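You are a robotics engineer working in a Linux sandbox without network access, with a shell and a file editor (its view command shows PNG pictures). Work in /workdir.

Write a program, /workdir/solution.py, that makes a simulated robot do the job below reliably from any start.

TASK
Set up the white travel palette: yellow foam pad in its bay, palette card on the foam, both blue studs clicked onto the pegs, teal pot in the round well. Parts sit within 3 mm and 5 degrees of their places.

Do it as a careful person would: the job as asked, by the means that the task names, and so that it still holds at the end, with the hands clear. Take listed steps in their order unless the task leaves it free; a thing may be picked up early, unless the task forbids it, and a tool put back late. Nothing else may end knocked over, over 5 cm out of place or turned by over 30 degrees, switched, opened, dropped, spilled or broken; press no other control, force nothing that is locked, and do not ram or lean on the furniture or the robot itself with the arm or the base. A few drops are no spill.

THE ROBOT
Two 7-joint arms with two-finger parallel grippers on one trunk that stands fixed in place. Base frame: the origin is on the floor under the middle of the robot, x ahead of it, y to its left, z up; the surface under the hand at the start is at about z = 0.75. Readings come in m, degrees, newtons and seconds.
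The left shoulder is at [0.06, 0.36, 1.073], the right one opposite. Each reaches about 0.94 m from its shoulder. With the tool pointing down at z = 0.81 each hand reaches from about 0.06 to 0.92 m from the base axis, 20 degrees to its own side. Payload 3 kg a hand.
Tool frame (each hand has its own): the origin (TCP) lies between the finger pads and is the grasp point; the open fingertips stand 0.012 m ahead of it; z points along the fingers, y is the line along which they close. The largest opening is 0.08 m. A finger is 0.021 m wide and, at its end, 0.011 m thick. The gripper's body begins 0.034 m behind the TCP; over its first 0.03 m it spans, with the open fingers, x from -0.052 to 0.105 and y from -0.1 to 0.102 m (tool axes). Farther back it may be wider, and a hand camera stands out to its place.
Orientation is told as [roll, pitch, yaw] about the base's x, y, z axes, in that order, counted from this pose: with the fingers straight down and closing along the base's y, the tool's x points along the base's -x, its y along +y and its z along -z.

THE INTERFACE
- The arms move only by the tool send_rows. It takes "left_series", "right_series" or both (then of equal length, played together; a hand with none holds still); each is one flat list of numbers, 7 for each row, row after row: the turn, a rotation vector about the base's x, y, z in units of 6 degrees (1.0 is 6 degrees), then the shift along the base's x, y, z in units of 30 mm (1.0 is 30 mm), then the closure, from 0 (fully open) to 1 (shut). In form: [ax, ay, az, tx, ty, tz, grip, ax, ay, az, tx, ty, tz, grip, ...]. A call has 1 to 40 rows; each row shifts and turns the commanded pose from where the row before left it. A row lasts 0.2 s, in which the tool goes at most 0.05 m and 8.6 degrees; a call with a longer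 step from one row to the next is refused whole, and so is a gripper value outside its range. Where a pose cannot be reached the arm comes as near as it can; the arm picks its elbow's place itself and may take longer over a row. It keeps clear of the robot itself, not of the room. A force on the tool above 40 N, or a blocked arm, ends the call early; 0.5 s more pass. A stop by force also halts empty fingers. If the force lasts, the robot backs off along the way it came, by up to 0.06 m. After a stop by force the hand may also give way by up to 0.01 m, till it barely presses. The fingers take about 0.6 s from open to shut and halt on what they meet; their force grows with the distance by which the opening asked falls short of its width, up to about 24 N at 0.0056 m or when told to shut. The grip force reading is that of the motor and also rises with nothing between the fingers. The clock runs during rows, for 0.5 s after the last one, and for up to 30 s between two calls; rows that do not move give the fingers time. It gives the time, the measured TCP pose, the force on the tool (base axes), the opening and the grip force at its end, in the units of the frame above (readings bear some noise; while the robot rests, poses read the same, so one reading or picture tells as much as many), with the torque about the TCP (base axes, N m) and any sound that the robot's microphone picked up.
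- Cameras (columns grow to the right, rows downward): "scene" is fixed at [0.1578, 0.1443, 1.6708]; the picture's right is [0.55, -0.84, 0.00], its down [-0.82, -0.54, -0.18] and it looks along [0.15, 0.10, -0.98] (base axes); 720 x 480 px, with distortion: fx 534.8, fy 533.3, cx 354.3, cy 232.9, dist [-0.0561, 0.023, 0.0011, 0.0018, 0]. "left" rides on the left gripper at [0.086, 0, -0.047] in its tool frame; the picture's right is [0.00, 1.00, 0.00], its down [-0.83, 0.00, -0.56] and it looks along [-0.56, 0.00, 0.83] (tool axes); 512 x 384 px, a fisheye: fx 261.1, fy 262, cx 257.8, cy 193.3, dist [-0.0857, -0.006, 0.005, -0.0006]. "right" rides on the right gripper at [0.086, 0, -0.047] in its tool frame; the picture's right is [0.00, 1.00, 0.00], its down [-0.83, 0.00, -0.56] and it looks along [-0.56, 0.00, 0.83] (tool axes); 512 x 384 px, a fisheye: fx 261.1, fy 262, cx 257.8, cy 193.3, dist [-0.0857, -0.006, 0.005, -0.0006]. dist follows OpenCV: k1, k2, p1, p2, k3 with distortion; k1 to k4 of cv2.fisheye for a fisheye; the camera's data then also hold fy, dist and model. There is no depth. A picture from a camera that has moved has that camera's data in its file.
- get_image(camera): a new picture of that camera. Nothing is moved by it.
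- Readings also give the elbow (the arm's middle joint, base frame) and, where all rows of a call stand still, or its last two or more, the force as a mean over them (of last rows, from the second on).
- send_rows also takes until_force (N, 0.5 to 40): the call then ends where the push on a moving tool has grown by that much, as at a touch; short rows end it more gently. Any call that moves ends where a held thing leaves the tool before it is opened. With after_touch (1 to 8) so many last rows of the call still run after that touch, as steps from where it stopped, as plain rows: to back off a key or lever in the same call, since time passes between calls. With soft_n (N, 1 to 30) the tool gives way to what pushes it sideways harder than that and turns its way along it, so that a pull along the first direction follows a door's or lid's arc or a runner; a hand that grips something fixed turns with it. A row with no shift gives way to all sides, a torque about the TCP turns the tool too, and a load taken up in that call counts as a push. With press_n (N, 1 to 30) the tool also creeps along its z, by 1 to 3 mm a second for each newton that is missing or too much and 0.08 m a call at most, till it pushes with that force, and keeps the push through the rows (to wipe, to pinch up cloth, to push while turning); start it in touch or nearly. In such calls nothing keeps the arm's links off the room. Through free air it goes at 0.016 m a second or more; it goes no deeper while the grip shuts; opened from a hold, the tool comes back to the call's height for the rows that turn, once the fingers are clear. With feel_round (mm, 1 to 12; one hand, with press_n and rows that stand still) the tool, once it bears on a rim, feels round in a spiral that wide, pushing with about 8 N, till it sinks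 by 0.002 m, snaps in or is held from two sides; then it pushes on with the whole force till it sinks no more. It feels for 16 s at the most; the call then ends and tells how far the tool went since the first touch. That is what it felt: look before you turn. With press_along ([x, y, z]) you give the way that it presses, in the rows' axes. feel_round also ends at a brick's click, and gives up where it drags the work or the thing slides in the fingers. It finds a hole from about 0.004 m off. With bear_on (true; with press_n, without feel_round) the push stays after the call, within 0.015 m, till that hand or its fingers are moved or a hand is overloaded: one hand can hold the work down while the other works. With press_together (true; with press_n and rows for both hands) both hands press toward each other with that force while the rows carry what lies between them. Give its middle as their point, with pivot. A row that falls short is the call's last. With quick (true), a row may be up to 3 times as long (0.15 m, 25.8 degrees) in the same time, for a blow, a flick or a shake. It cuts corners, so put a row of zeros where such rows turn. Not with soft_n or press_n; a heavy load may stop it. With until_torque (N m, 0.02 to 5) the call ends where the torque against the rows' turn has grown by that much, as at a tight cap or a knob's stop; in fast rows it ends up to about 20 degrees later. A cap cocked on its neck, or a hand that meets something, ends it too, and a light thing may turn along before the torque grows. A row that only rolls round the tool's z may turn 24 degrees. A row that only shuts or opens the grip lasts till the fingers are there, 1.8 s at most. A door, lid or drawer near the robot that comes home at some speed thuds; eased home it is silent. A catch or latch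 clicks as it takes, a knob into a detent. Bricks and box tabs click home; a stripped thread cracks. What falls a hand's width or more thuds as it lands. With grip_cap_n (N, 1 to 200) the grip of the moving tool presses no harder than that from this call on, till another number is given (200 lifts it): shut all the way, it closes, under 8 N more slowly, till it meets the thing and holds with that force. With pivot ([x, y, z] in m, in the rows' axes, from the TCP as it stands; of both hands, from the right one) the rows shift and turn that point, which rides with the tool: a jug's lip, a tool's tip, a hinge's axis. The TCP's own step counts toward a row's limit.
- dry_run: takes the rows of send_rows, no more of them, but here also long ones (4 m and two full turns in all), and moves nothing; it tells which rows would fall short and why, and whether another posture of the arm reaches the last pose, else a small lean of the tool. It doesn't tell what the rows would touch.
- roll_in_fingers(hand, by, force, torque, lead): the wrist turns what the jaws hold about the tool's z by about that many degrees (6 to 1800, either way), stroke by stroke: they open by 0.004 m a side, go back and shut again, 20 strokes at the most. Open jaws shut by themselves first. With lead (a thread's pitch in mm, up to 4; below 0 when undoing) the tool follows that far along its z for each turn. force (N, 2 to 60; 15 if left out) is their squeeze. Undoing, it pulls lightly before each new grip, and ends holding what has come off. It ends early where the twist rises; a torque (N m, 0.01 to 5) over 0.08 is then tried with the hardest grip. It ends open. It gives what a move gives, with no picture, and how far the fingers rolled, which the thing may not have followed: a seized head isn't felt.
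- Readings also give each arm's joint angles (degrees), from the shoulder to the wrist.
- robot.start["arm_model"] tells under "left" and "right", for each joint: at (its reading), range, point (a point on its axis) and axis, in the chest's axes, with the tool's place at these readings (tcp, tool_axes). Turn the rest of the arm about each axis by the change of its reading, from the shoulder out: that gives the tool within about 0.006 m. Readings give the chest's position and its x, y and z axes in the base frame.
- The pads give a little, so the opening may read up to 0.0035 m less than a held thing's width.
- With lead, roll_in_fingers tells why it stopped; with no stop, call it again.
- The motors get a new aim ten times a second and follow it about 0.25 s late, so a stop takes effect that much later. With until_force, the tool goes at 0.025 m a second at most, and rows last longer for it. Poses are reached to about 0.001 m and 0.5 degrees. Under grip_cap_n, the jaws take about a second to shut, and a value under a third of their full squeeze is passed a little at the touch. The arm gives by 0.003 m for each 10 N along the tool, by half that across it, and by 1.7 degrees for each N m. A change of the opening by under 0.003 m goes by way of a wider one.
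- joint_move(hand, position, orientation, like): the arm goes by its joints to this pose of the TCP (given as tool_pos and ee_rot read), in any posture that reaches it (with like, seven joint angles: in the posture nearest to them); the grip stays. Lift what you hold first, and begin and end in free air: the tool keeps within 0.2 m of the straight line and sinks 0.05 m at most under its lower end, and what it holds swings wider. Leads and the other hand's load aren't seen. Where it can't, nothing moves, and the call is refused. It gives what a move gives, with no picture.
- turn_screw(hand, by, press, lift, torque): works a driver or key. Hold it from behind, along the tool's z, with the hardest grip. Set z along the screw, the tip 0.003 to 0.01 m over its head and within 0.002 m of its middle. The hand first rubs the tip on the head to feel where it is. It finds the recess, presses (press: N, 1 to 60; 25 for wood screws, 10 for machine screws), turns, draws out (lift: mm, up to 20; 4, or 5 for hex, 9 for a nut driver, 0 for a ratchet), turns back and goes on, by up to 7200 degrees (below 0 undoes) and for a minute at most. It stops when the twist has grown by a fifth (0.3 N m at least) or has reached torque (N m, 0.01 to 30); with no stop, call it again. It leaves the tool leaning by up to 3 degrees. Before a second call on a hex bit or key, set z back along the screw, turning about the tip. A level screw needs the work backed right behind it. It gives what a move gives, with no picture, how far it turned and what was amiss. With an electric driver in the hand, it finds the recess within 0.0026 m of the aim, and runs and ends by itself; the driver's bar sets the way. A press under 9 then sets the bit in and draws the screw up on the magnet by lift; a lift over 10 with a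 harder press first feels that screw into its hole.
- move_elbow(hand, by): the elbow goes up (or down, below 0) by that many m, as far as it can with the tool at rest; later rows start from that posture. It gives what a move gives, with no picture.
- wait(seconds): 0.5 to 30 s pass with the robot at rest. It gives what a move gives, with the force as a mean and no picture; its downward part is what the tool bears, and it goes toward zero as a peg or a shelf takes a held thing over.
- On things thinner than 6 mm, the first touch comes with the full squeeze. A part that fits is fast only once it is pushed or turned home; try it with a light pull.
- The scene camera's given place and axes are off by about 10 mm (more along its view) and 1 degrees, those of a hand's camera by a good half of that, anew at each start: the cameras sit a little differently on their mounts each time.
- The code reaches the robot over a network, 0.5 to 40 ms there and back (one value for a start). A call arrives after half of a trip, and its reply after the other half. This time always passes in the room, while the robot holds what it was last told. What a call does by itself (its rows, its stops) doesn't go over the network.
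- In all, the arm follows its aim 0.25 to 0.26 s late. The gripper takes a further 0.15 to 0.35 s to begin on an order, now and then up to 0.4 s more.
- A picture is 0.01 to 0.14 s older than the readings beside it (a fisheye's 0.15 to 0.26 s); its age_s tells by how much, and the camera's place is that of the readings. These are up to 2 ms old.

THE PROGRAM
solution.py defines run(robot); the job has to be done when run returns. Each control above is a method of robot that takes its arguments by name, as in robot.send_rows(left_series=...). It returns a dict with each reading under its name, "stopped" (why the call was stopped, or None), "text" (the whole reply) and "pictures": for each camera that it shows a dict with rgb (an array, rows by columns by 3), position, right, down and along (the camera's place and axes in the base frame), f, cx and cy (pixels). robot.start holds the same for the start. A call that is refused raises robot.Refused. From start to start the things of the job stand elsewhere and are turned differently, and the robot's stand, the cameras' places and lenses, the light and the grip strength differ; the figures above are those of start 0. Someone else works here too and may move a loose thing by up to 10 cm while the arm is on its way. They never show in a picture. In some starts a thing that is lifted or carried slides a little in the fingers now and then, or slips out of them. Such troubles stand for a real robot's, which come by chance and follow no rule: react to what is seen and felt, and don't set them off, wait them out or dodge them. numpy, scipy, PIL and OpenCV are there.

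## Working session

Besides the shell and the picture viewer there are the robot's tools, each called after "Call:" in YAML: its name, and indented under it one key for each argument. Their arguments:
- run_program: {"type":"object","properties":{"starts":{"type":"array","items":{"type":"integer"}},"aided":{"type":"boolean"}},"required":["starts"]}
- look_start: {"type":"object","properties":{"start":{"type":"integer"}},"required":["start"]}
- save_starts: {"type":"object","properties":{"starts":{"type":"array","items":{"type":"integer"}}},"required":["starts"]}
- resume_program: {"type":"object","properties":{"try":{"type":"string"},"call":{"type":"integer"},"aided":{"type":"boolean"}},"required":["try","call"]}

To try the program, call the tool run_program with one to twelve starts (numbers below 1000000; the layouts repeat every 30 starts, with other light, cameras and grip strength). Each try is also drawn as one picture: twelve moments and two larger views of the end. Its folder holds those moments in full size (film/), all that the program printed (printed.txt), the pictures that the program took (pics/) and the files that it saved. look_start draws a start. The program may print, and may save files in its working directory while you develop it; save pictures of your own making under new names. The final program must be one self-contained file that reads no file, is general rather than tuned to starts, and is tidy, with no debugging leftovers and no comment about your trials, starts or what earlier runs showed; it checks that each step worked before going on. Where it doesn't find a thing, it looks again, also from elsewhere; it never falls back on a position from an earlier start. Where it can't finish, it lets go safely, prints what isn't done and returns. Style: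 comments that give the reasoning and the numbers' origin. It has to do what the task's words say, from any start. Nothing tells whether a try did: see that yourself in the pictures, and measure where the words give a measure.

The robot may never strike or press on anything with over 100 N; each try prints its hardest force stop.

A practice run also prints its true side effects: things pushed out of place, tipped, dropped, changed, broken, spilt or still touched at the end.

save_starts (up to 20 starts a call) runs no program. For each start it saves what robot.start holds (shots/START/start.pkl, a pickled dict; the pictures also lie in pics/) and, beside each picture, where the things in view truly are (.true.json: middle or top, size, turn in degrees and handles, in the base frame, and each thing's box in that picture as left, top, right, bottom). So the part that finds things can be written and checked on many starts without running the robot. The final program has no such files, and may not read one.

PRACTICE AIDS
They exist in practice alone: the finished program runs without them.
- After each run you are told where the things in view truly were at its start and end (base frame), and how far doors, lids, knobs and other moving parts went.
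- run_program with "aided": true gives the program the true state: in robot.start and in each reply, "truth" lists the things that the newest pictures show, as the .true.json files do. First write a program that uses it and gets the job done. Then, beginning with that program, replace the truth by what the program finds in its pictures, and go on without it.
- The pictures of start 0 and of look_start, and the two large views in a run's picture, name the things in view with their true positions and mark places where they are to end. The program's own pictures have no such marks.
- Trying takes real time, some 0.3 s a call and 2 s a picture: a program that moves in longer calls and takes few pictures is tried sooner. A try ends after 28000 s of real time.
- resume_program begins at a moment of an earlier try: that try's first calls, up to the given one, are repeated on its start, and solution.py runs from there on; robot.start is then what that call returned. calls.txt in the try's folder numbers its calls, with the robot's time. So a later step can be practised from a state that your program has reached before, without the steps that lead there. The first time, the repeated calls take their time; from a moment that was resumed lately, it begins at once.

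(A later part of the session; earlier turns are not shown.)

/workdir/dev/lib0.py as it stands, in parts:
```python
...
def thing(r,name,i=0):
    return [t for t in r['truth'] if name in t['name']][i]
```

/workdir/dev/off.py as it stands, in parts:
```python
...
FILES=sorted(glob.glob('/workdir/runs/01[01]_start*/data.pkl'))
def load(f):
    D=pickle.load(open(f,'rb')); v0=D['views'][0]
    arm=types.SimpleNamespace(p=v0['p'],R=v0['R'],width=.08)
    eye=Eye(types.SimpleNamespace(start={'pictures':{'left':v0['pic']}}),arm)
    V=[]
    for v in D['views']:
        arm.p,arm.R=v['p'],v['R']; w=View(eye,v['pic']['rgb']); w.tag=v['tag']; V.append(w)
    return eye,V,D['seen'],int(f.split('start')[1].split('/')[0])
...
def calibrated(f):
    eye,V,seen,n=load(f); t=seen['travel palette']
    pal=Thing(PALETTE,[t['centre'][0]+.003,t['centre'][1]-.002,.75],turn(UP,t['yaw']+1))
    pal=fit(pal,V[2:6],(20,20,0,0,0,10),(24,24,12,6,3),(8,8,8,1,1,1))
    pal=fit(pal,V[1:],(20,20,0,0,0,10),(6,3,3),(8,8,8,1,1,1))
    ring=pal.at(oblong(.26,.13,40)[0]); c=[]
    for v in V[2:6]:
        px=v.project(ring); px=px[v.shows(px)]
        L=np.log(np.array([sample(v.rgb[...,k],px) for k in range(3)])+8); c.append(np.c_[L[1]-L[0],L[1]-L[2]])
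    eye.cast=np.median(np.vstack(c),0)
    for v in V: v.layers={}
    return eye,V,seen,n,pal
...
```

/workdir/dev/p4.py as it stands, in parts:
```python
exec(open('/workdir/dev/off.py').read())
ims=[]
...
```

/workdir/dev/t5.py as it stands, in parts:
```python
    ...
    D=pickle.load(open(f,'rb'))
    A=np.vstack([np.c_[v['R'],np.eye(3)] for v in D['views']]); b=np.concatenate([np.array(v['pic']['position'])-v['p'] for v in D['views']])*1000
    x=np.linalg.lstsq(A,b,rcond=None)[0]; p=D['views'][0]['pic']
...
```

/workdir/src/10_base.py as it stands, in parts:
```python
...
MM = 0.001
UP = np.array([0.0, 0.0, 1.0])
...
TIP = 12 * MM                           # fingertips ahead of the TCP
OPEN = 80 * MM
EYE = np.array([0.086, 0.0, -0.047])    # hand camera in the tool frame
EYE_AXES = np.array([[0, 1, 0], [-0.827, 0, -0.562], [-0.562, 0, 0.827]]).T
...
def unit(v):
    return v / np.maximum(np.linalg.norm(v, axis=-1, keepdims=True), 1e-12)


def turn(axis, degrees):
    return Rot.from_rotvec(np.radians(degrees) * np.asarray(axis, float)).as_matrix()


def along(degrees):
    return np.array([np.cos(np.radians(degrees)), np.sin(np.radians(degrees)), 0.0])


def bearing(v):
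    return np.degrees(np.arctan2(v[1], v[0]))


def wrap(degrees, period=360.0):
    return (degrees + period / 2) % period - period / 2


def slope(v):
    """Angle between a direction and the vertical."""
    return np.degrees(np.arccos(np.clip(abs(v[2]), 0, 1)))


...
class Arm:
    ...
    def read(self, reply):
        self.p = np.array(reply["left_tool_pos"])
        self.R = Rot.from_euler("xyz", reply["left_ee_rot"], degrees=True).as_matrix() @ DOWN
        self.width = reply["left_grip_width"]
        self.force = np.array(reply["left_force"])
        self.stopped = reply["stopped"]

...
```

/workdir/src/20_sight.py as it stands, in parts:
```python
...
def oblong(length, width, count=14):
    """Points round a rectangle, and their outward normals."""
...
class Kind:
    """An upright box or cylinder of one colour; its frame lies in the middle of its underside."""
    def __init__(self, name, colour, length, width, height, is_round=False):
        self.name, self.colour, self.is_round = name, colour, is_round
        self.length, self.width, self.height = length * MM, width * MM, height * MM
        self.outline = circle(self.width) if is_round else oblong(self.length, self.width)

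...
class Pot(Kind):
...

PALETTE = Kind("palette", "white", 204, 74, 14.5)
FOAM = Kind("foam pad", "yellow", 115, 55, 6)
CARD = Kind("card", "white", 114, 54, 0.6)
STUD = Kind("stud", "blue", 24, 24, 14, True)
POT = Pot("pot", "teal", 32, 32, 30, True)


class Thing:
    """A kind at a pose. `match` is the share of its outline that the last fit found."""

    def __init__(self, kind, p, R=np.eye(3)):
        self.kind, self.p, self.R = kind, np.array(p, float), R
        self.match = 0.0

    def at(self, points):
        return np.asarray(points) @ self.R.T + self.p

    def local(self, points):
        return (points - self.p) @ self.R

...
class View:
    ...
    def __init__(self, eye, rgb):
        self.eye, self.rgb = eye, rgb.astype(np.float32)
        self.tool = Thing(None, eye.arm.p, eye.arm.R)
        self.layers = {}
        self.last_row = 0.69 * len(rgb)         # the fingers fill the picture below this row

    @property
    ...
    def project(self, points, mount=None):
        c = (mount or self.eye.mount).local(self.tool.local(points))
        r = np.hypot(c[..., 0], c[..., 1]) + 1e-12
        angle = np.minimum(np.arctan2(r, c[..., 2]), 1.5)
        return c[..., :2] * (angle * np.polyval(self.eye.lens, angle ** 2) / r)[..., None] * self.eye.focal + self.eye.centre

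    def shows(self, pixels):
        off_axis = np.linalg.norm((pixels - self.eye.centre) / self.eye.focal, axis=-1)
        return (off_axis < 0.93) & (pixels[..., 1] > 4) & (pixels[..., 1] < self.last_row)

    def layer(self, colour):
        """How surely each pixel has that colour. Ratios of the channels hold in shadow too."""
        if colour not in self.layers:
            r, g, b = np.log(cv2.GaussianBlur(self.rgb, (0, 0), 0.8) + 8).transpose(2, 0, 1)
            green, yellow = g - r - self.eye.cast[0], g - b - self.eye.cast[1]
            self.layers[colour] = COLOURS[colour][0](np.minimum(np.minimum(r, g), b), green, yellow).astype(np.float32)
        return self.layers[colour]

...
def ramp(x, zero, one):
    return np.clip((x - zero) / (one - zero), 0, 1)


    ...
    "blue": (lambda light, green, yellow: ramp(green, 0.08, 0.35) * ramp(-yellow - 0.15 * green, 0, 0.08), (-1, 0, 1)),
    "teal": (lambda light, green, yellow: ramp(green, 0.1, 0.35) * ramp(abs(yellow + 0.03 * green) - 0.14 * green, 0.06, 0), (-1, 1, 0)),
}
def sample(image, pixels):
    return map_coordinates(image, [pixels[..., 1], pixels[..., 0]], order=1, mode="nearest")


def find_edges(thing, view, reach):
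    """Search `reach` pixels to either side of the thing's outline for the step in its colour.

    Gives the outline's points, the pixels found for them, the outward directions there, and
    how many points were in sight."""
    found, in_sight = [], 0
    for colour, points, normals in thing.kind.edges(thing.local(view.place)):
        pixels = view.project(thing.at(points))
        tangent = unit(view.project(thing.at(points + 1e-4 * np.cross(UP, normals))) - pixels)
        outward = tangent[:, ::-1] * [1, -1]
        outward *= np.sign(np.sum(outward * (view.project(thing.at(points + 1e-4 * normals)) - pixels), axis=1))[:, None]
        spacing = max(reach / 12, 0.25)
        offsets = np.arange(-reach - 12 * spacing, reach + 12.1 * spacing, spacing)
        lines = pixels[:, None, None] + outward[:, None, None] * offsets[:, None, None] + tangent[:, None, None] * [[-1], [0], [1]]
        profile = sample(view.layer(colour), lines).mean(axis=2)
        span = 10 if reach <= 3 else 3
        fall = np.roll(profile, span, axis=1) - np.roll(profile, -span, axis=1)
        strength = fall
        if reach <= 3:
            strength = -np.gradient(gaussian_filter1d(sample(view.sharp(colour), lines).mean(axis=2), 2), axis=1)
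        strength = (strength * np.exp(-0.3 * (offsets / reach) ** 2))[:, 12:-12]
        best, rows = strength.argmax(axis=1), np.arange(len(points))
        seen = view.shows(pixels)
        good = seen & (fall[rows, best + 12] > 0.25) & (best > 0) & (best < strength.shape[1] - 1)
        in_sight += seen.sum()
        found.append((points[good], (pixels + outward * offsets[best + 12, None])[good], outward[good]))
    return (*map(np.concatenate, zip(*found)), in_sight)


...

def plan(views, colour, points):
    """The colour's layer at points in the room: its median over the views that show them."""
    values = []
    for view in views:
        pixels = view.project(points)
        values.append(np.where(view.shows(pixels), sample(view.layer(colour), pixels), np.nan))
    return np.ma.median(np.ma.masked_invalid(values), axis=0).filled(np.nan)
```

View /workdir/dev/v.png

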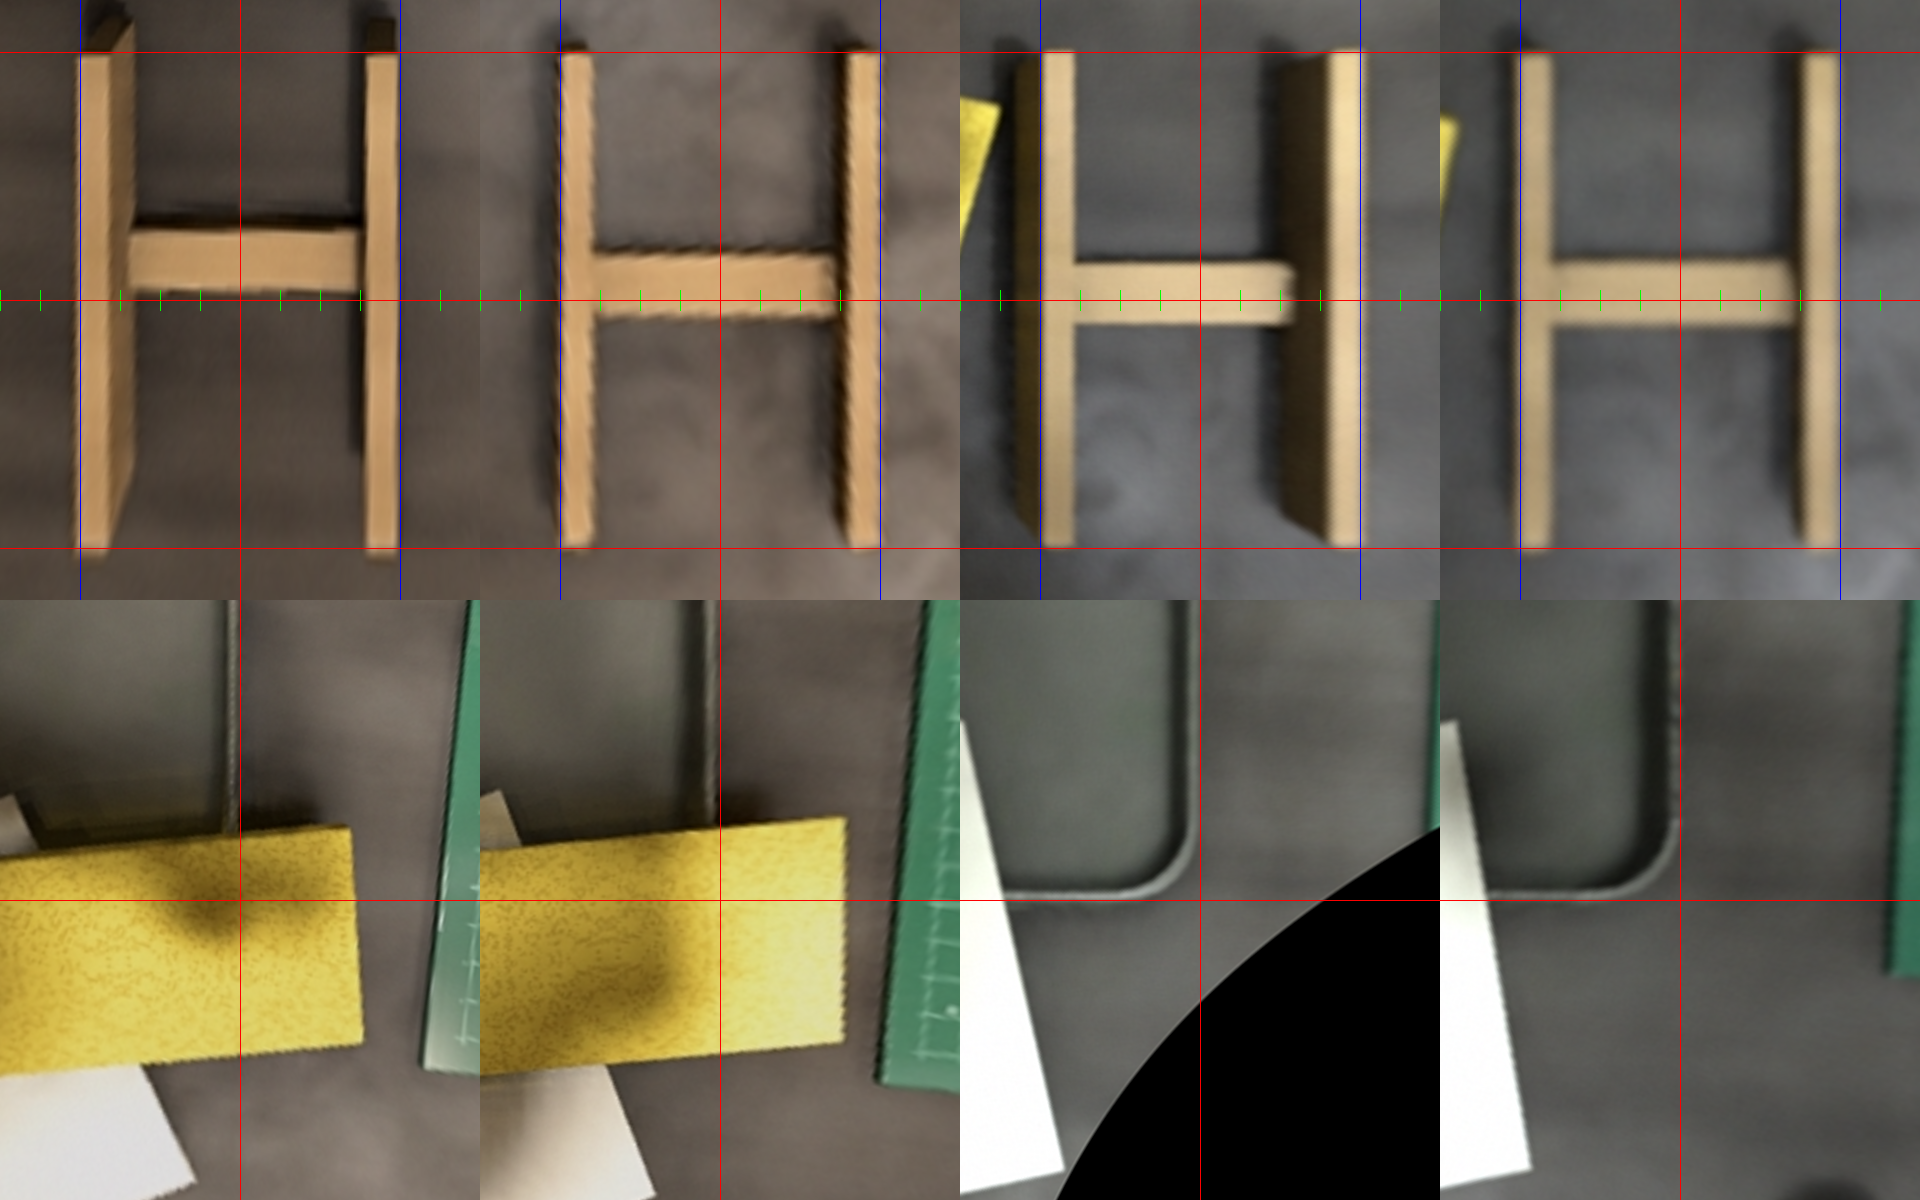

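```bash
cd /workdir && python3 - <<'E'
s=open('src/20_sight.py').read()
s=s.replace('''PALETTE = Kind("palette"''','''class Rest(Kind):
    """The wooden pad rest: two rails 8 mm wide, 72 mm apart, and a bar between them."""

    def covers(self, x, y, margin=0.0):
        rail = abs(abs(y) - 36 * MM) < 4 * MM + margin
        return super().covers(x, y, margin) & (rail | (abs(x) < 8 * MM + margin))

    def edges(self, eye):
        points, normals = oblong(self.length, 8 * MM, 3)
        for side in (-1, 1):
            rail = points + [0, side * 36 * MM, self.height]
            far = np.sum((eye - rail) * normals, axis=1) < 0
            yield self.colour, rail[far], normals[far]


PALETTE = Kind("palette"''')
s=s.replace('''POT = Pot("pot", "teal", 32, 32, 30, True)
''','''POT = Pot("pot", "teal", 32, 32, 30, True)
REST = Rest("pad rest", "wood", 124, 80, 14)
LID = Kind("lid", "olive", 308, 212, 12)
MAT = Kind("cutting mat", "green", 270, 200, 3)
''')
s=s.replace('''        self.last_row = 0.69 * len(rgb)         # the fingers fill the picture below this row
''','''        self.opening = eye.arm.width
''')
s=s.replace('''    def shows(self, pixels):
        off_axis = np.linalg.norm((pixels - self.eye.centre) / self.eye.focal, axis=-1)
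        return (off_axis < 0.93) & (pixels[..., 1] > 4) & (pixels[..., 1] < self.last_row)
''','''    def shows(self, points, pixels):
        """Whether points lie in the lens's circle and are not behind the fingers."""
        inside = (np.linalg.norm((pixels - self.eye.centre) / self.eye.focal, axis=-1) < 0.95) & (pixels[..., 1] > 4)
        ray = self.tool.local(points) - self.eye.mount.p
        share = (self.eye.mount.p[0] - FINGER / 2) / np.maximum(-ray[..., 0], 1e-6)
        _, y, z = np.moveaxis(self.eye.mount.p + share[..., None] * ray, -1, 0)
        between = (abs(y) < self.opening / 2 - 0.5 * MM) & (z > -20 * MM)
        return inside & ((share > 1) | (z > TIP + 2 * MM) | between)
''')
s=s.replace("seen = view.shows(pixels)","seen = view.shows(thing.at(points), pixels)")
s=s.replace('''    "teal": (lambda''','''    "wood": (lambda light, green, yellow: ramp(yellow, 0.05, 0.15) * ramp(yellow + 2 * green, 0.4, 0.25), (1, 0, -0.7)),
    "olive": (lambda light, green, yellow: ramp(green, 0.01, 0.07) * ramp(green, 0.3, 0.2), (-1, 1, 0)),
    "green": (lambda light, green, yellow: ramp(green, 0.15, 0.35) * ramp(yellow, -0.05, 0.05), (-1, 1, 0)),
    "teal": (lambda''')
s=s[:s.index("def plan(views")]+'''# All that the arm can reach, from above.
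CELL = 2.5 * MM
GRID = np.stack(np.meshgrid(np.arange(0.1, 1.25, CELL), np.arange(-0.45, 0.9, CELL), 0.0, indexing="ij"), -1)[:, :, 0]


def plan(views, colour, height):
    """The colour's share in each cell of the grid at that height. The median over the views
    removes glare and all that stands at another height."""
    points, shares = GRID + height * UP, []
    for view in views:
        pixels = view.project(points)
        seen = view.shows(points, pixels) & (unit(view.place - points)[..., 2] > 0.45)
        share = sample(view.layer(colour), pixels)
        if colour == "white":
            # Exposure varies, so white means much lighter than the bench within 5 cm.
            lit = np.where(seen, cv2.blur(share, (3, 3)), 99).astype(np.float32)
            share = ramp(share - cv2.morphologyEx(lit, cv2.MORPH_OPEN, np.ones((41, 41))), 0.3, 0.8)
        shares.append(np.where(seen, share, np.nan))
    shares = np.sort(shares, axis=0)
    count = np.sum(~np.isnan(shares), axis=0, keepdims=True)
    middle = np.take_along_axis(shares, np.maximum(count - 1, 0) // 2, 0) + np.take_along_axis(shares, count // 2, 0)
    return np.nan_to_num(middle[0] / 2).astype(np.float32)


def candidates(kind, shares, bench, least=0.25):
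    """Poses, best first, at which the kind's footprint has its colour and the surround has not."""
    reach = np.ceil((np.hypot(kind.length, kind.width) / 2 + 0.015) / CELL)
    x, y = np.mgrid[-reach:reach + 1, -reach:reach + 1] * CELL
    best, best_yaw = np.zeros_like(shares), np.zeros_like(shares)
    for yaw in [0] if kind.is_round else np.arange(0, 180, 0.6 / kind.length):
        c, s, _ = along(yaw)
        inside = kind.covers(c * x + s * y, c * y - s * x)
        ring = kind.covers(c * x + s * y, c * y - s * x, 12 * MM) & ~inside
        score = cv2.filter2D(shares, -1, np.float32(inside / inside.sum() - 0.7 * ring / ring.sum()))
        best_yaw[score > best] = yaw
        best = np.maximum(best, score)
    peaks = np.argwhere((best == maximum_filter(best, int(kind.width / CELL))) & (best > least))
    peaks = sorted(map(tuple, peaks), key=lambda cell: -best[cell])[:5]
    return [Thing(kind, GRID[cell] + bench * UP, turn(UP, best_yaw[cell]), best[cell]) for cell in peaks]
'''
s=s.replace('''    def __init__(self, kind, p, R=np.eye(3)):
        self.kind, self.p, self.R = kind, np.array(p, float), R
        self.match = 0.0
''','''    def __init__(self, kind, p, R=np.eye(3), match=0.0):
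        self.kind, self.p, self.R, self.match = kind, np.array(p, float), R, match
''')
open('src/20_sight.py','w').write(s)
s=open('src/10_base.py').read()
s=s.replace('''OPEN = 80 * MM
''','''FINGER = 21 * MM                        # a finger's width
OPEN = 80 * MM
''')
open('src/10_base.py','w').write(s)
s=open('dev/off.py').read()
s=s.replace("px=px[v.shows(px)]","px=px[v.shows(ring,px)]")
s+='''
NAMES={'palette':['travel palette'],'foam pad':['yellow foam pad'],'card':['palette card'],'stud':['stud0','stud1'],'pot':['teal water pot'],'pad rest':['pad rest'],'lid':['palette lid'],'cutting mat':['work mat']}
def err(t,seen):
    c=[seen[k] for k in NAMES[t.kind.name] if k in seen]
    if not c: return np.full(3,999.),0,0
    tr=min(c,key=lambda a:np.linalg.norm(np.array(a['centre'])-t.middle))
    return (t.middle-tr['centre'])*1000, 0 if t.kind.is_round else wrap(bearing(t.R[:,0])-tr['yaw']-(90 if t.kind is REST else 0),180), tr['tilt']
'''
open('dev/off.py','w').write(s)
E
cat > dev/p5.py <<'E'
exec(open('/workdir/dev/off.py').read())
R={}
for f in FILES:
    eye,V,seen,n,pal=calibrated(f); VV=V[1:9]
    for kind in (PALETTE,FOAM,CARD,STUD,POT,REST,LID,MAT):
        t0=time.time()
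        sh=plan(VV,kind.colour,.75+max(kind.height,.008) if kind in(FOAM,CARD) else .75+kind.height)
        t1=time.time()
        c=candidates(kind,sh,.75,.15)
        R.setdefault(kind.name,[]).append(f"{n}: "+"  ".join(f"{t.match:.2f}({np.linalg.norm(err(t,seen)[0][:2]):.0f},{err(t,seen)[1]:.0f})" for t in c))
print(t1-t0,time.time()-t1)
for k,v in R.items(): print(k); print("\n".join(v))
E
python3 dev/p5.py
```

```text
0.8177549839019775 1.8049721717834473
palette
0: 0.93(1,-1)  0.58(603,-4)  0.55(572,-83)  0.53(581,-13)  0.51(609,52)
1: 0.93(1,0)  0.51(672,15)  0.50(726,9)  0.46(602,18)  0.46(232,50)
29: 0.93(1,-1)  0.61(604,-78)  0.58(655,-77)  0.58(658,-77)  0.58(660,-77)
32: 0.90(1,-1)  0.58(564,25)  0.55(270,49)  0.52(651,4)  0.45(556,16)
33: 0.91(0,-1)  0.54(469,-7)  0.54(569,-1)  0.54(687,-4)  0.51(654,-16)
36: 0.83(2,2)  0.55(581,8)  0.52(463,-13)  0.47(624,87)  0.47(459,49)
37: 0.89(1,0)  0.48(766,15)  0.45(286,21)  0.44(494,9)  0.44(461,-82)
39: 0.87(1,-1)  0.55(272,20)  0.50(698,-7)  0.48(711,81)  0.46(485,-10)
42: 0.86(1,0)  0.52(533,6)  0.52(465,6)  0.52(581,15)  0.49(203,3)
43: 0.91(1,1)  0.55(603,-49)  0.54(454,-2)  0.44(517,60)  0.43(648,-52)
45: 0.84(1,-2)  0.53(187,-8)  0.53(571,7)  0.52(146,-8)  0.50(461,-5)
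52: 0.86(2,-1)  0.54(265,-22)  0.50(672,-22)  0.42(229,17)  0.41(682,31)
54: 0.86(1,0)  0.52(510,-3)  0.50(451,-3)  0.49(242,21)  0.47(589,-3)
56: 0.79(1,0)  0.55(263,-35)  0.50(553,15)  0.49(599,44)  0.49(433,-17)
57: 0.92(2,-1)  0.70(535,-1)  0.56(724,2)  0.53(604,2)  0.49(472,-1)
foam pad
0: 0.81(1,0)  0.18(195,78)  0.16(252,78)  0.15(571,73)
1: 0.78(3,1)  0.18(552,-72)  0.17(437,-10)  0.15(379,71)
29: 0.73(11,10)  0.20(559,34)  0.20(554,-73)  0.19(606,-78)  0.17(725,10)
32: 0.65(2,1)  0.17(493,-46)  0.16(549,-46)
33: 0.21(12,-12)  0.16(701,-12)  0.16(625,-2)  0.16(757,79)  0.15(645,79)
36: 0.81(3,-1)  0.15(654,-53)
37: 0.64(10,1)  0.15(433,-4)  0.15(587,-33)
39: 0.30(494,3)  0.19(34,29)  0.19(35,-60)  0.16(458,-23)
42: 0.41(14,-2)  0.27(682,25)  0.15(675,9)
43: 0.78(2,0)  0.16(558,63)  0.15(574,16)
45: 0.70(8,10)  0.23(557,16)  0.16(547,-5)  0.16(475,42)
52: 0.63(15,-39)  0.16(555,-65)
54: 0.43(638,-0)  0.27(11,-6)  0.18(330,-21)  0.17(612,-21)
56: 0.56(14,-8)  0.25(420,70)  0.15(406,-89)
57: 0.85(6,4)  0.21(551,17)  0.21(543,-79)  0.18(596,-79)  0.16(377,-79)
card
0: 0.92(4,0)  0.70(457,5)  0.66(286,-85)  0.65(379,-85)  0.65(343,89)
1: 0.67(2,-1)  0.65(274,79)  0.64(197,-27)  0.61(629,-12)  0.61(272,-27)
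29: 0.87(4,5)  0.66(550,-16)  0.63(274,63)  0.63(202,63)  0.63(430,47)
32: 0.85(5,-4)  0.78(120,49)  0.68(388,75)  0.63(181,-14)  0.62(523,-89)
33: 0.77(2,-3)  0.68(754,60)  0.67(514,60)  0.64(614,-67)  0.63(196,66)
36: 0.64(149,-19)  0.63(513,-19)  0.61(477,-19)  0.59(121,-13)  0.59(637,29)
37: 0.82(3,-0)  0.63(364,-27)  0.63(462,-22)  0.63(273,-32)  0.62(260,69)
39: 0.78(3,-1)  0.77(101,-76)  0.65(47,-81)  0.64(357,-12)  0.63(228,88)
42: 0.78(3,2)  0.69(293,-3)  0.66(537,-88)  0.66(61,81)  0.63(259,81)
43: 0.88(2,-2)  0.74(153,66)  0.65(581,87)  0.64(183,87)  0.62(179,87)
45: 0.67(433,41)  0.66(396,-59)  0.65(4,-1)  0.63(176,30)  0.63(257,36)
52: 0.76(7,-1)  0.69(89,57)  0.64(422,41)  0.63(326,4)  0.62(287,-7)
54: 0.68(342,70)  0.68(527,-21)  0.64(278,-21)  0.64(224,-21)  0.61(623,69)
56: 0.87(2,1)  0.62(597,-73)  0.62(213,-84)  0.62(205,-84)  0.59(709,-84)
57: 0.88(2,-2)  0.71(277,-49)  0.66(167,40)  0.64(598,40)  0.62(503,40)
stud
0: 0.91(0,0)  0.86(2,0)  0.83(420,0)  0.82(430,0)  0.81(426,0)
1: 0.86(0,0)  0.86(3,0)  0.53(376,0)
29: 0.87(2,0)  0.80(634,0)  0.78(575,0)  0.78(549,0)  0.76(749,0)
32: 0.86(3,0)  0.25(7,0)  0.22(188,0)  0.19(174,0)  0.18(462,0)
33: 0.91(1,0)  0.85(1,0)
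36: 0.89(1,0)  0.83(3,0)  0.33(351,0)
37: 0.90(1,0)  0.86(68,0)  0.79(391,0)  0.78(474,0)
39: 0.89(1,0)  0.86(1,0)  0.22(495,0)
42: 0.91(3,0)  0.88(2,0)  0.36(470,0)  0.15(169,0)
43: 0.90(1,0)  0.85(3,0)
45: 0.86(3,0)  0.86(2,0)  0.31(591,0)
52: 0.85(2,0)  0.82(0,0)  0.23(157,0)  0.21(143,0)  0.20(212,0)
54: 0.87(4,0)  0.87(1,0)  0.86(4,0)  0.23(627,0)
56: 0.90(0,0)  0.85(2,0)  0.28(534,0)  0.21(260,0)  0.18(152,0)
57: 0.90(2,0)  0.89(2,0)  0.82(516,0)  0.76(506,0)  0.75(404,0)
pot
0: 0.91(2,0)
1: 0.89(1,0)
29: 0.92(1,0)
32: 0.85(3,0)  0.62(323,0)  0.60(301,0)  0.59(201,0)  0.58(291,0)
33: 0.83(2,0)  0.23(224,0)  0.23(136,0)  0.19(157,0)  0.18(178,0)
36: 0.82(1,0)  0.15(177,0)
37: 0.91(1,0)  0.25(126,0)  0.18(212,0)  0.17(191,0)  0.15(149,0)
39: 0.89(1,0)  0.47(169,0)  0.41(175,0)  0.37(246,0)  0.35(78,0)
42: 0.84(1,0)  0.49(123,0)  0.47(174,0)  0.47(192,0)  0.42(227,0)
43: 0.88(2,0)  0.30(336,0)  0.30(440,0)  0.30(425,0)  0.29(355,0)
45: 0.90(2,0)  0.34(199,0)  0.32(279,0)  0.28(207,0)  0.25(102,0)
52: 0.84(0,0)  0.64(213,0)  0.57(85,0)  0.55(168,0)  0.54(229,0)
54: 0.90(1,0)  0.32(333,0)  0.28(253,0)  0.27(356,0)  0.25(315,0)
56: 0.82(5,0)  0.55(297,0)  0.53(251,0)  0.52(294,0)  0.52(226,0)
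57: 0.86(2,0)  0.35(145,0)  0.25(111,0)  0.22(187,0)  0.19(81,0)
pad rest
0: 0.71(4,4)  0.51(569,-1)  0.50(586,-1)  0.50(635,-1)  0.50(620,-2)
1: 0.65(4,-1)  0.47(629,-59)  0.46(260,-88)  0.46(342,-74)  0.46(834,-35)
29: 0.65(4,0)  0.60(757,0)  0.53(663,0)  0.53(646,-1)  0.49(596,0)
32: 0.60(3,-1)  0.45(697,73)  0.44(749,-54)  0.44(453,-40)  0.44(494,39)
33: 0.71(3,-1)  0.47(585,-54)  0.45(763,73)  0.45(474,-40)  0.44(194,0)
36: 0.69(1,-1)  0.46(416,-40)  0.45(352,10)  0.45(795,-45)  0.44(745,77)
37: 0.45(687,-46)  0.45(646,-50)  0.45(609,-55)  0.44(563,-60)  0.44(374,-7)
39: 0.56(13,-1)  0.51(433,-83)  0.47(372,-30)  0.46(839,-30)  0.45(748,82)
42: 0.67(1,-1)  0.47(435,-88)  0.46(513,48)  0.45(766,-49)  0.45(711,77)
43: 0.66(4,-1)  0.47(522,-49)  0.45(554,-59)  0.45(746,-49)  0.44(695,73)
45: 0.62(1,-1)  0.47(436,-88)  0.46(788,-40)  0.44(711,77)  0.44(592,-59)
52: 0.59(1,3)  0.49(470,32)  0.46(780,66)  0.44(122,85)  0.44(573,-66)
54: 0.68(1,-1)  0.48(436,87)  0.48(776,-35)  0.46(678,77)  0.44(241,-88)
56: 0.59(12,0)  0.46(706,77)  0.45(538,10)  0.45(776,-40)  0.44(554,48)
57: 0.59(15,0)  0.51(508,87)  0.49(571,87)  0.47(528,87)  0.46(598,87)
lid
0: 0.69(2,-1)  0.61(695,-3)  0.32(531,1)  0.31(288,86)  0.30(707,1)
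1: 0.47(55,-83)  0.25(413,-27)  0.18(355,-17)
29: 0.61(3,1)  0.56(701,-5)  0.31(630,-1)  0.23(879,-5)  0.17(353,-3)
32: 0.58(125,1)  0.51(110,-1)
33: 0.53(41,-6)
36: 0.60(16,-1)  0.29(357,-56)  0.18(362,86)
37: 0.57(55,28)  0.24(369,45)
39: 0.53(105,-86)  0.27(589,33)  0.26(418,19)  0.23(380,15)
42: 0.59(125,-90)  0.28(403,7)
43: 0.66(56,-2)
45: 0.54(63,80)  0.22(392,6)
52: 0.66(72,-1)
54: 0.60(65,-80)  0.25(396,-14)  0.21(346,-88)  0.16(659,2)  0.16(661,2)
56: 0.62(70,6)  0.25(386,10)  0.22(649,13)
57: 0.53(104,-82)  0.47(137,-63)  0.25(763,-0)  0.16(800,-20)
cutting mat
0: 0.73(2,1)
1: 0.67(3,1)
29: 0.71(0,1)
32: 0.41(45,-90)  0.41(44,-90)  0.41(43,-90)  0.41(42,-90)  0.41(41,-90)
33: 0.46(4,1)
36: 0.49(5,1)
37: 0.62(4,1)
39: 0.59(3,1)
42: 0.49(3,-1)
43: 0.44(46,-90)  0.44(45,-90)  0.44(44,-90)  0.44(43,-90)  0.44(42,-90)
45: 0.49(3,1)
52: 0.55(6,1)
54: 0.50(5,-1)
56: 0.46(3,-1)
57: 0.58(4,-1)
```

```bash
cd /workdir && cat > src/20_sight.py <<'E'

# ---------------------------------------------------------------- shapes

def oblong(length, width, count=14):
    """Points round a rectangle, and their outward normals."""
    points, normals = [], []
    for n, across, reach in (((0, 1), length, width), ((0, -1), length, width),
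                             ((1, 0), width, length), ((-1, 0), width, length)):
        steps = np.linspace(-0.44, 0.44, round(count * np.sqrt(across / width)))
        points += [(n[0] * reach / 2 + n[1] * s * across, n[1] * reach / 2 + n[0] * s * across, 0) for s in steps]
        normals += [(*n, 0)] * len(steps)
    return np.array(points, float), np.array(normals, float)


def circle(diameter, count=40):
    normals = np.array([along(a) for a in np.arange(count) * 360 / count])
    return normals * diameter / 2, normals


def lattice(length, width, spacing):
    """Points that cover a rectangle out to its edges."""
    x, y = np.meshgrid(*(np.linspace(-s / 2, s / 2, int(np.ceil(s / spacing)) + 1) for s in (length, width)))
    return np.c_[x.ravel(), y.ravel(), 0 * x.ravel()]


class Kind:
    """An upright box or cylinder of one colour; its frame lies in the middle of its underside."""

    def __init__(self, name, colour, length, width, height, is_round=False):
        self.name, self.colour, self.is_round = name, colour, is_round
        self.length, self.width, self.height = length * MM, width * MM, height * MM
        self.outline = circle(self.width) if is_round else oblong(self.length, self.width)

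    def covers(self, x, y, margin=0.0):
        if self.is_round:
            return np.hypot(x, y) < self.width / 2 + margin
        return (abs(x) < self.length / 2 + margin) & (abs(y) < self.width / 2 + margin)

    def edges(self, eye):
        """The silhouette from `eye`: the foot of each side that faces it, else the top.
        White sides look as dark as the bench, so white things end at their top all round."""
        points, normals = self.outline
        top = (np.sum((eye - points) * normals, axis=1) < 0) | (self.colour == "white")
        yield self.colour, points + np.outer(top, UP * self.height), normals


class Pot(Kind):
    def edges(self, eye):
        """The glossy wall mirrors the bench, so only the lip shows clean edges."""
        points, normals = self.outline
        far = normals @ unit(eye) < 0.1
        yield "teal", points[far] + UP * self.height, normals[far]
        yield "white", points - 2.6 * MM * normals + UP * self.height, -normals


class Rest(Kind):
    """The wooden pad rest: two rails 8 mm wide, 72 mm apart, and a bar between them."""

    def covers(self, x, y, margin=0.0):
        rail = abs(abs(y) - 36 * MM) < 4 * MM + margin
        return super().covers(x, y, margin) & (rail | (abs(x) < 8 * MM + margin))

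    def edges(self, eye):
        points, normals = oblong(self.length, 8 * MM, 4)
        for side in (-1, 1):
            rail = points + [0, side * 36 * MM, self.height]
            far = np.sum((eye - rail) * normals, axis=1) < 0
            yield self.colour, rail[far], normals[far]


PALETTE = Kind("palette", "white", 204, 74, 14.5)
FOAM = Kind("foam pad", "yellow", 115, 55, 6)
CARD = Kind("card", "white", 114, 54, 0.6)
STUD = Kind("stud", "blue", 24, 24, 14, True)
POT = Pot("pot", "teal", 32, 32, 30, True)
REST = Rest("pad rest", "wood", 124, 80, 14)
LID = Kind("lid", "olive", 308, 212, 12)
MAT = Kind("cutting mat", "green", 270, 200, 3)


class Thing:
    """A kind at a pose. `match` is the share of its outline that the pictures bore out."""

    def __init__(self, kind, p, R=np.eye(3), match=0.0):
        self.kind, self.p, self.R, self.match = kind, np.array(p, float), R, match

    def at(self, points):
        return np.asarray(points) @ self.R.T + self.p

    def local(self, points):
        return (points - self.p) @ self.R

    def moved(self, change):
        """Shifted (m) and turned (radians) in its own frame."""
        return Thing(self.kind, self.at(change[:3]), self.R @ Rot.from_rotvec(change[3:6]).as_matrix())

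    def hides(self, points, eye):
        """Whether its top lies between the eye and the points."""
        eye, ray = self.local(eye), self.local(points) - self.local(eye)
        share = (self.kind.height - eye[2]) / np.minimum(ray[..., 2], -1e-6)
        x, y, _ = np.moveaxis(eye + share[..., None] * ray, -1, 0)
        return (share < 1.01) & self.kind.covers(x, y, 3 * MM)

    @property
    def middle(self):
        return self.at(UP * self.kind.height / 2)


# ---------------------------------------------------------------- pictures

class Eye:
    """The hand camera: its lens, and its mount in the tool frame."""

    def __init__(self, robot, arm):
        self.robot, self.arm = robot, arm
        picture = robot.start["pictures"]["left"]
        self.focal = np.array([picture["f"], picture["fy"]])
        self.centre = np.array([picture["cx"], picture["cy"]])
        self.lens = np.r_[picture["dist"][::-1], 1.0]
        axes = Rot.from_matrix(np.array([picture[k] for k in ("right", "down", "along")]).T).as_matrix()
        self.mount = Thing(None, (picture["position"] - arm.p) @ arm.R, arm.R.T @ axes)
        self.cast = np.zeros(2)     # log green/red and green/blue of the bare bench

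    def look(self):
        return View(self, self.robot.get_image(camera="left")["pictures"]["left"]["rgb"])

    def balance(self, views, bare):
        """Take the colour cast from points on the bench."""
        pixels = [view.project(bare) for view in views]
        r, g, b = np.log(np.vstack([sample(view.rgb, px[None])[0, view.shows(bare, px)]
                                    for view, px in zip(views, pixels)]) + 8).T
        self.cast = np.median([g - r, g - b], axis=1)


class View:
    """A picture with the tool pose that it was taken from."""

    def __init__(self, eye, rgb):
        self.eye, self.rgb = eye, rgb.astype(np.float32)
        self.tool, self.opening = Thing(None, eye.arm.p, eye.arm.R), eye.arm.width
        self.layers = {}

    @property
    def place(self):
        return self.tool.at(self.eye.mount.p)

    def project(self, points, mount=None):
        c = (mount or self.eye.mount).local(self.tool.local(points))
        r = np.hypot(c[..., 0], c[..., 1]) + 1e-12
        angle = np.minimum(np.arctan2(r, c[..., 2]), 1.5)
        bent = angle * np.polyval(self.eye.lens, angle ** 2)
        return c[..., :2] * (bent / r)[..., None] * self.eye.focal + self.eye.centre

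    def shows(self, points, pixels):
        """Whether points lie in the lens's circle and are not behind the fingers."""
        off_axis = np.linalg.norm((pixels - self.eye.centre) / self.eye.focal, axis=-1)
        ray = self.tool.local(points) - self.eye.mount.p
        share = (self.eye.mount.p[0] - FINGER / 2) / np.maximum(-ray[..., 0], 1e-6)
        _, y, z = np.moveaxis(self.eye.mount.p + share[..., None] * ray, -1, 0)
        between = (abs(y) < self.opening / 2 - 0.5 * MM) & (z > -20 * MM)
        return (off_axis < 0.95) & (pixels[..., 1] > 4) & ((share > 1) | (z > TIP + 2 * MM) | between)

    def layer(self, colour):
        """How surely each pixel has that colour."""
        if colour not in self.layers:
            logs = np.log(cv2.GaussianBlur(self.rgb, (0, 0), 2 if colour == "olive" else 0.8) + 8)
            self.layers[colour] = np.float32(colour_share(colour, *logs.transpose(2, 0, 1), self.eye.cast))
        return self.layers[colour]

    def sharp(self, colour):
        """A plain sum of channels, in which blur leaves an edge where it is."""
        weights = {"white": (0.3, 0.3, 0.4), "yellow": (0, 1, -1), "wood": (1, 0, -0.7), "blue": (-1, 0, 1)}
        return cv2.GaussianBlur(self.rgb @ np.float32(weights.get(colour, (-1, 1, 0))), (0, 0), 0.6)


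def ramp(x, zero, one):
    return np.clip((x - zero) / (one - zero), 0, 1)


def colour_share(colour, r, g, b, cast):
    """Colours from the logarithms of the channels, whose differences hold in shadow too.

    Measured (green, yellow) against the bench: stud (0.8, -0.33), pot (0.75, 0),
    cutting mat (0.57, 0.14), lid (0.08, 0), wood (-0.06, 0.21), foam (0, 0.65)."""
    green, yellow = g - r - cast[0], g - b - cast[1]
    if colour == "white":
        return np.minimum(np.minimum(r, g), b) / 0.8
    if colour == "yellow":
        # Glare clips the foam, which undoes the cast; this mix is blind to warm light and wood.
        return ramp(g - b + 1.5 * np.minimum(g - r, 0), 0.08, 0.3) * ramp(g - r, 0.25, 0.12)
    if colour == "blue":
        return ramp(green, 0.08, 0.35) * ramp(-yellow - 0.15 * green, 0, 0.08)
    if colour == "teal":
        return ramp(green, 0.1, 0.35) * ramp(abs(yellow + 0.05 * green) - 0.12 * green, 0.05, 0)
    if colour == "wood":
        return ramp(yellow, 0.05, 0.15) * ramp(yellow + 2 * green, 0.4, 0.25)
    if colour == "olive":
        return ramp(green, 0.02, 0.07) * ramp(green, 0.3, 0.2)
    return ramp(green, 0.2, 0.35) * ramp(yellow, -0.1, 0)


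def sample(image, pixels):
    maps = np.float32(pixels).reshape(len(pixels), -1, 2)
    values = cv2.remap(image, maps, None, cv2.INTER_LINEAR, borderMode=cv2.BORDER_REPLICATE)
    return values.reshape(pixels.shape[:-1] + image.shape[2:])


def find_edges(thing, view, reach, others):
    """Search `reach` pixels to either side of the thing's outline for the step in its colour.

    Gives the outline's points, the pixels found for them, the outward directions there, and
    how many points were in sight."""
    found, in_sight = [], 0
    spacing = max(reach / 12, 0.25)
    offsets = np.arange(-reach - 12 * spacing, reach + 12.1 * spacing, spacing)
    for colour, points, normals in thing.kind.edges(thing.local(view.place)):
        if len(points) == 0:
            continue
        pixels, ahead, beyond = (view.project(thing.at(points + 1e-4 * step))
                                 for step in (0, np.cross(UP, normals), normals))
        tangent = unit(ahead - pixels)
        outward = tangent[:, ::-1] * [1, -1]
        outward *= np.sign(np.sum(outward * (beyond - pixels), axis=1))[:, None]
        lines = (pixels[:, None, None] + outward[:, None, None] * offsets[:, None, None]
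                 + tangent[:, None, None] * [[-1], [0], [1]])
        profile = sample(view.layer(colour), lines).mean(axis=2)
        span = 10 if reach <= 3 else 3
        strength = fall = np.roll(profile, span, axis=1) - np.roll(profile, -span, axis=1)
        if reach <= 3:
            strength = -gaussian_filter1d(sample(view.sharp(colour), lines).mean(axis=2), 2, order=1)
        best = 12 + np.argmax((strength * np.exp(-0.3 * (offsets / reach) ** 2))[:, 12:-12], axis=1)
        seen = view.shows(thing.at(points), pixels)
        for other in others:
            seen &= ~other.hides(thing.at(points), view.place)
        good = seen & (fall[np.arange(len(best)), best] > 0.25) & (abs(offsets[best]) < reach - spacing / 2)
        in_sight += seen.sum()
        found.append((points[good], (pixels + outward * offsets[best, None])[good], outward[good]))
    return (*map(np.concatenate, zip(*found)), in_sight)


def fit(thing, views, freedom, reaches=(20, 12, 6, 3, 3), others=(), mount_freedom=(0,) * 6):
    """Move the thing till its outline lies on the edges in all the views.

    A freedom is the likely size of a change (3 shifts in mm, 3 turns in degrees, in the
    thing's own frame); 0 holds that one fixed. `others` are things that may hide it.
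    The camera's mount can be fitted along with it."""
    eye = views[0].eye
    to_si = np.repeat([MM, np.radians(1)], 3)
    scale = np.r_[freedom * to_si, mount_freedom * to_si, 0.4]  # last: pixels by which edges bloom
    free = np.flatnonzero(scale)
    start, mount, x = thing, eye.mount, np.zeros(len(free))

    def unpack(x):
        change = np.zeros(13)
        change[free] = x * scale[free]
        return start.moved(change), mount.moved(change[6:]), change[12]

    def misses(x):
        thing, mount, bloom = unpack(x)
        return np.concatenate([np.sum((view.project(thing.at(points), mount) - pixels) * outward, axis=1) + bloom
                               for view, (points, pixels, outward, _) in zip(views, edges)])

    for reach in reaches:
        edges = [find_edges(thing, view, reach, others) for view in views]
        for noise in reach * np.array([0.8, 0.4, 0.2, 0.15]):
            # Gauss-Newton, with Cauchy weights against the edges of other things.
            miss = misses(x)
            slopes = np.array([misses(x + step) - miss for step in np.eye(len(x)) * 1e-4]) * 1e4
            weighted = slopes / (noise ** 2 + miss ** 2)
            x = x - np.linalg.solve(weighted @ slopes.T + np.eye(len(x)), weighted @ miss + x)
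        thing, eye.mount, _ = unpack(x)
    # A thing that is mostly out of sight does not count as seen.
    thing.match = np.sum(abs(misses(x)) < 1.2) / max(sum(e[3] for e in edges), 0.6 * len(thing.kind.outline[0]))
    return thing


# All that the arm can reach, from above.
CELL = 2.5 * MM
GRID = np.stack(np.meshgrid(np.arange(0.1, 1.2, CELL), np.arange(-0.4, 0.9, CELL), 0.0, indexing="ij"), -1)[:, :, 0]


def plans(views, colours, height):
    """Each colour's share in each cell of the grid at that height; NaN where fewer than two
    views show it. The median over the views removes glare and what stands at another height."""
    points, stacks = GRID + height * UP, {colour: [] for colour in colours}
    for view in views:
        pixels = view.project(points)
        seen = view.shows(points, pixels) & (unit(view.place - points)[..., 2] > 0.45)
        for colour in colours:
            share = sample(view.layer(colour), pixels)
            if colour == "white":
                # Exposure varies, so white means much lighter than the bench within 5 cm.
                lit = np.where(seen, cv2.blur(share, (3, 3)), np.float32(99))
                share = ramp(share - cv2.morphologyEx(lit, cv2.MORPH_OPEN, np.ones((41, 41))), 0.3, 0.8)
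            stacks[colour].append(np.where(seen, share, np.nan))
    count = np.sum(~np.isnan(stacks[colours[0]]), axis=0, keepdims=True)
    middle = np.where(count > 2, count // 2, 0)
    return {colour: np.where(count >= min(2, len(views)), np.take_along_axis(np.sort(stack, axis=0), middle, 0), np.nan)[0]
            for colour, stack in stacks.items()}


def candidates(kind, shares, bench):
    """Poses, best first, at which the kind's footprint has its colour and the surround has not."""
    stride = 2 if kind.width > 0.1 else 1
    shares, cell = np.float32(np.nan_to_num(shares - 0.5))[::stride, ::stride], CELL * stride
    reach = np.ceil((np.hypot(kind.length, kind.width) / 2 + 0.015) / cell)
    x, y = np.mgrid[-reach:reach + 1, -reach:reach + 1] * cell
    best, best_yaw = np.zeros_like(shares), np.zeros_like(shares)
    for yaw in [0] if kind.is_round else np.arange(0, 180, 0.8 / kind.length):
        c, s, _ = along(yaw)
        inside = kind.covers(c * x + s * y, c * y - s * x)
        ring = kind.covers(c * x + s * y, c * y - s * x, 12 * MM) & ~inside
        score = cv2.filter2D(shares, -1, np.float32(inside / inside.sum() - ring / ring.sum()))
        best_yaw[score > best] = yaw
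        best = np.maximum(best, score)
    things = []
    while len(things) < 4 and best.max() > 0.25:
        peak = np.unravel_index(best.argmax(), best.shape)
        things.append(Thing(kind, GRID[::stride, ::stride][peak] + bench * UP, turn(UP, best_yaw[peak]), best[peak]))
        cv2.circle(best, (int(peak[1]), int(peak[0])), int(0.7 * kind.width / cell), 0, -1)
    return things
E
sed -i 's/^from scipy.ndimage import .*/from scipy.ndimage import gaussian_filter1d/' src/10_base.py
python3 - <<'E'
s=open('/workdir/dev/off.py').read()
a=s.index("    ring=pal.at"); b=s.index("    for v in V: v.layers={}")
s=s[:a]+"    eye.balance(V[2:6],pal.at(oblong(.26,.13,40)[0]))\n"+s[b:]
open('/workdir/dev/off.py','w').write(s)
E
cat > dev/p6.py <<'E'
exec(open('/workdir/dev/off.py').read())
R={}; ims=[]
SH=(15,15,10,15,12,15)
def desc(t,seen):
    e,y,tilt=err(t,seen); return f"{t.match:.2f}{e.round(1)} y{y:.1f} t{slope(t.R[:,2]):.1f}/{tilt}"
for f in FILES:
    eye,V,seen,n,pal=calibrated(f); VV=V[1:9]
    t0=time.time()
    P=plans(VV,['white','yellow','blue','wood'],.762); P.update(plans(VV,['teal'],.78))
    l=pal.local(GRID+.76*UP); P['white'][PALETTE.covers(l[...,0],l[...,1],.004)]=0
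    others=[]
    for kind,fr,tag in ((FOAM,SH,'yellow'),(CARD,SH,'palette card'),(STUD,(8,8,2,0,0,0),'stud'),(POT,(8,8,2,0,0,0),'teal'),(REST,(10,10,0,0,0,8),'zz')):
        C=candidates(kind,P[kind.colour],.755 if kind in (FOAM,CARD) else .75)
        F=[fit(c,VV,fr,(20,12,6,3,3) if kind in (FOAM,CARD) else (8,5,3),others) for c in C]
        line=f"{n}: "+" ".join(f"{c.match:.2f}>{t.match:.2f}({np.linalg.norm(err(t,seen)[0]):.0f})" for c,t in zip(C,F))
        if F:
            b=max(F,key=lambda t:t.match); line+=" | "+desc(b,seen)
            W=[v for v in V if v.tag.startswith(tag)]
            if kind is STUD: W=W[:2] if np.linalg.norm(b.middle-seen['stud0']['centre'])<.02 else W[2:]
            if W:
                b=fit(b,W,fr,(12,6,3,3),others); line+=" | "+desc(b,seen)
            if kind in (FOAM,CARD) and b.match>.5: others.append(b)
        R.setdefault(kind.name,[]).append(line)
print(time.time()-t0)
for k,v in R.items(): print(k); print("\n".join(v))
E
python3 dev/p6.py
```

```text
Traceback (most recent call last):
  File "/workdir/dev/p6.py", line 7, in <module>
    eye,V,seen,n,pal=calibrated(f); VV=V[1:9]
                     ~~~~~~~~~~^^^
  File "<string>", line 29, in calibrated
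  File "/workdir/src/20_sight.py", line 264, in fit
    edges = [find_edges(thing, view, reach, others) for view in views]
             ~~~~~~~~~~^^^^^^^^^^^^^^^^^^^^^^^^^^^^
  File "/workdir/src/20_sight.py", line 234, in find_edges
    seen &= ~other.hides(thing.at(points), view.place)
             ^^^^^^^^^^^
AttributeError: 'int' object has no attribute 'hides'
```

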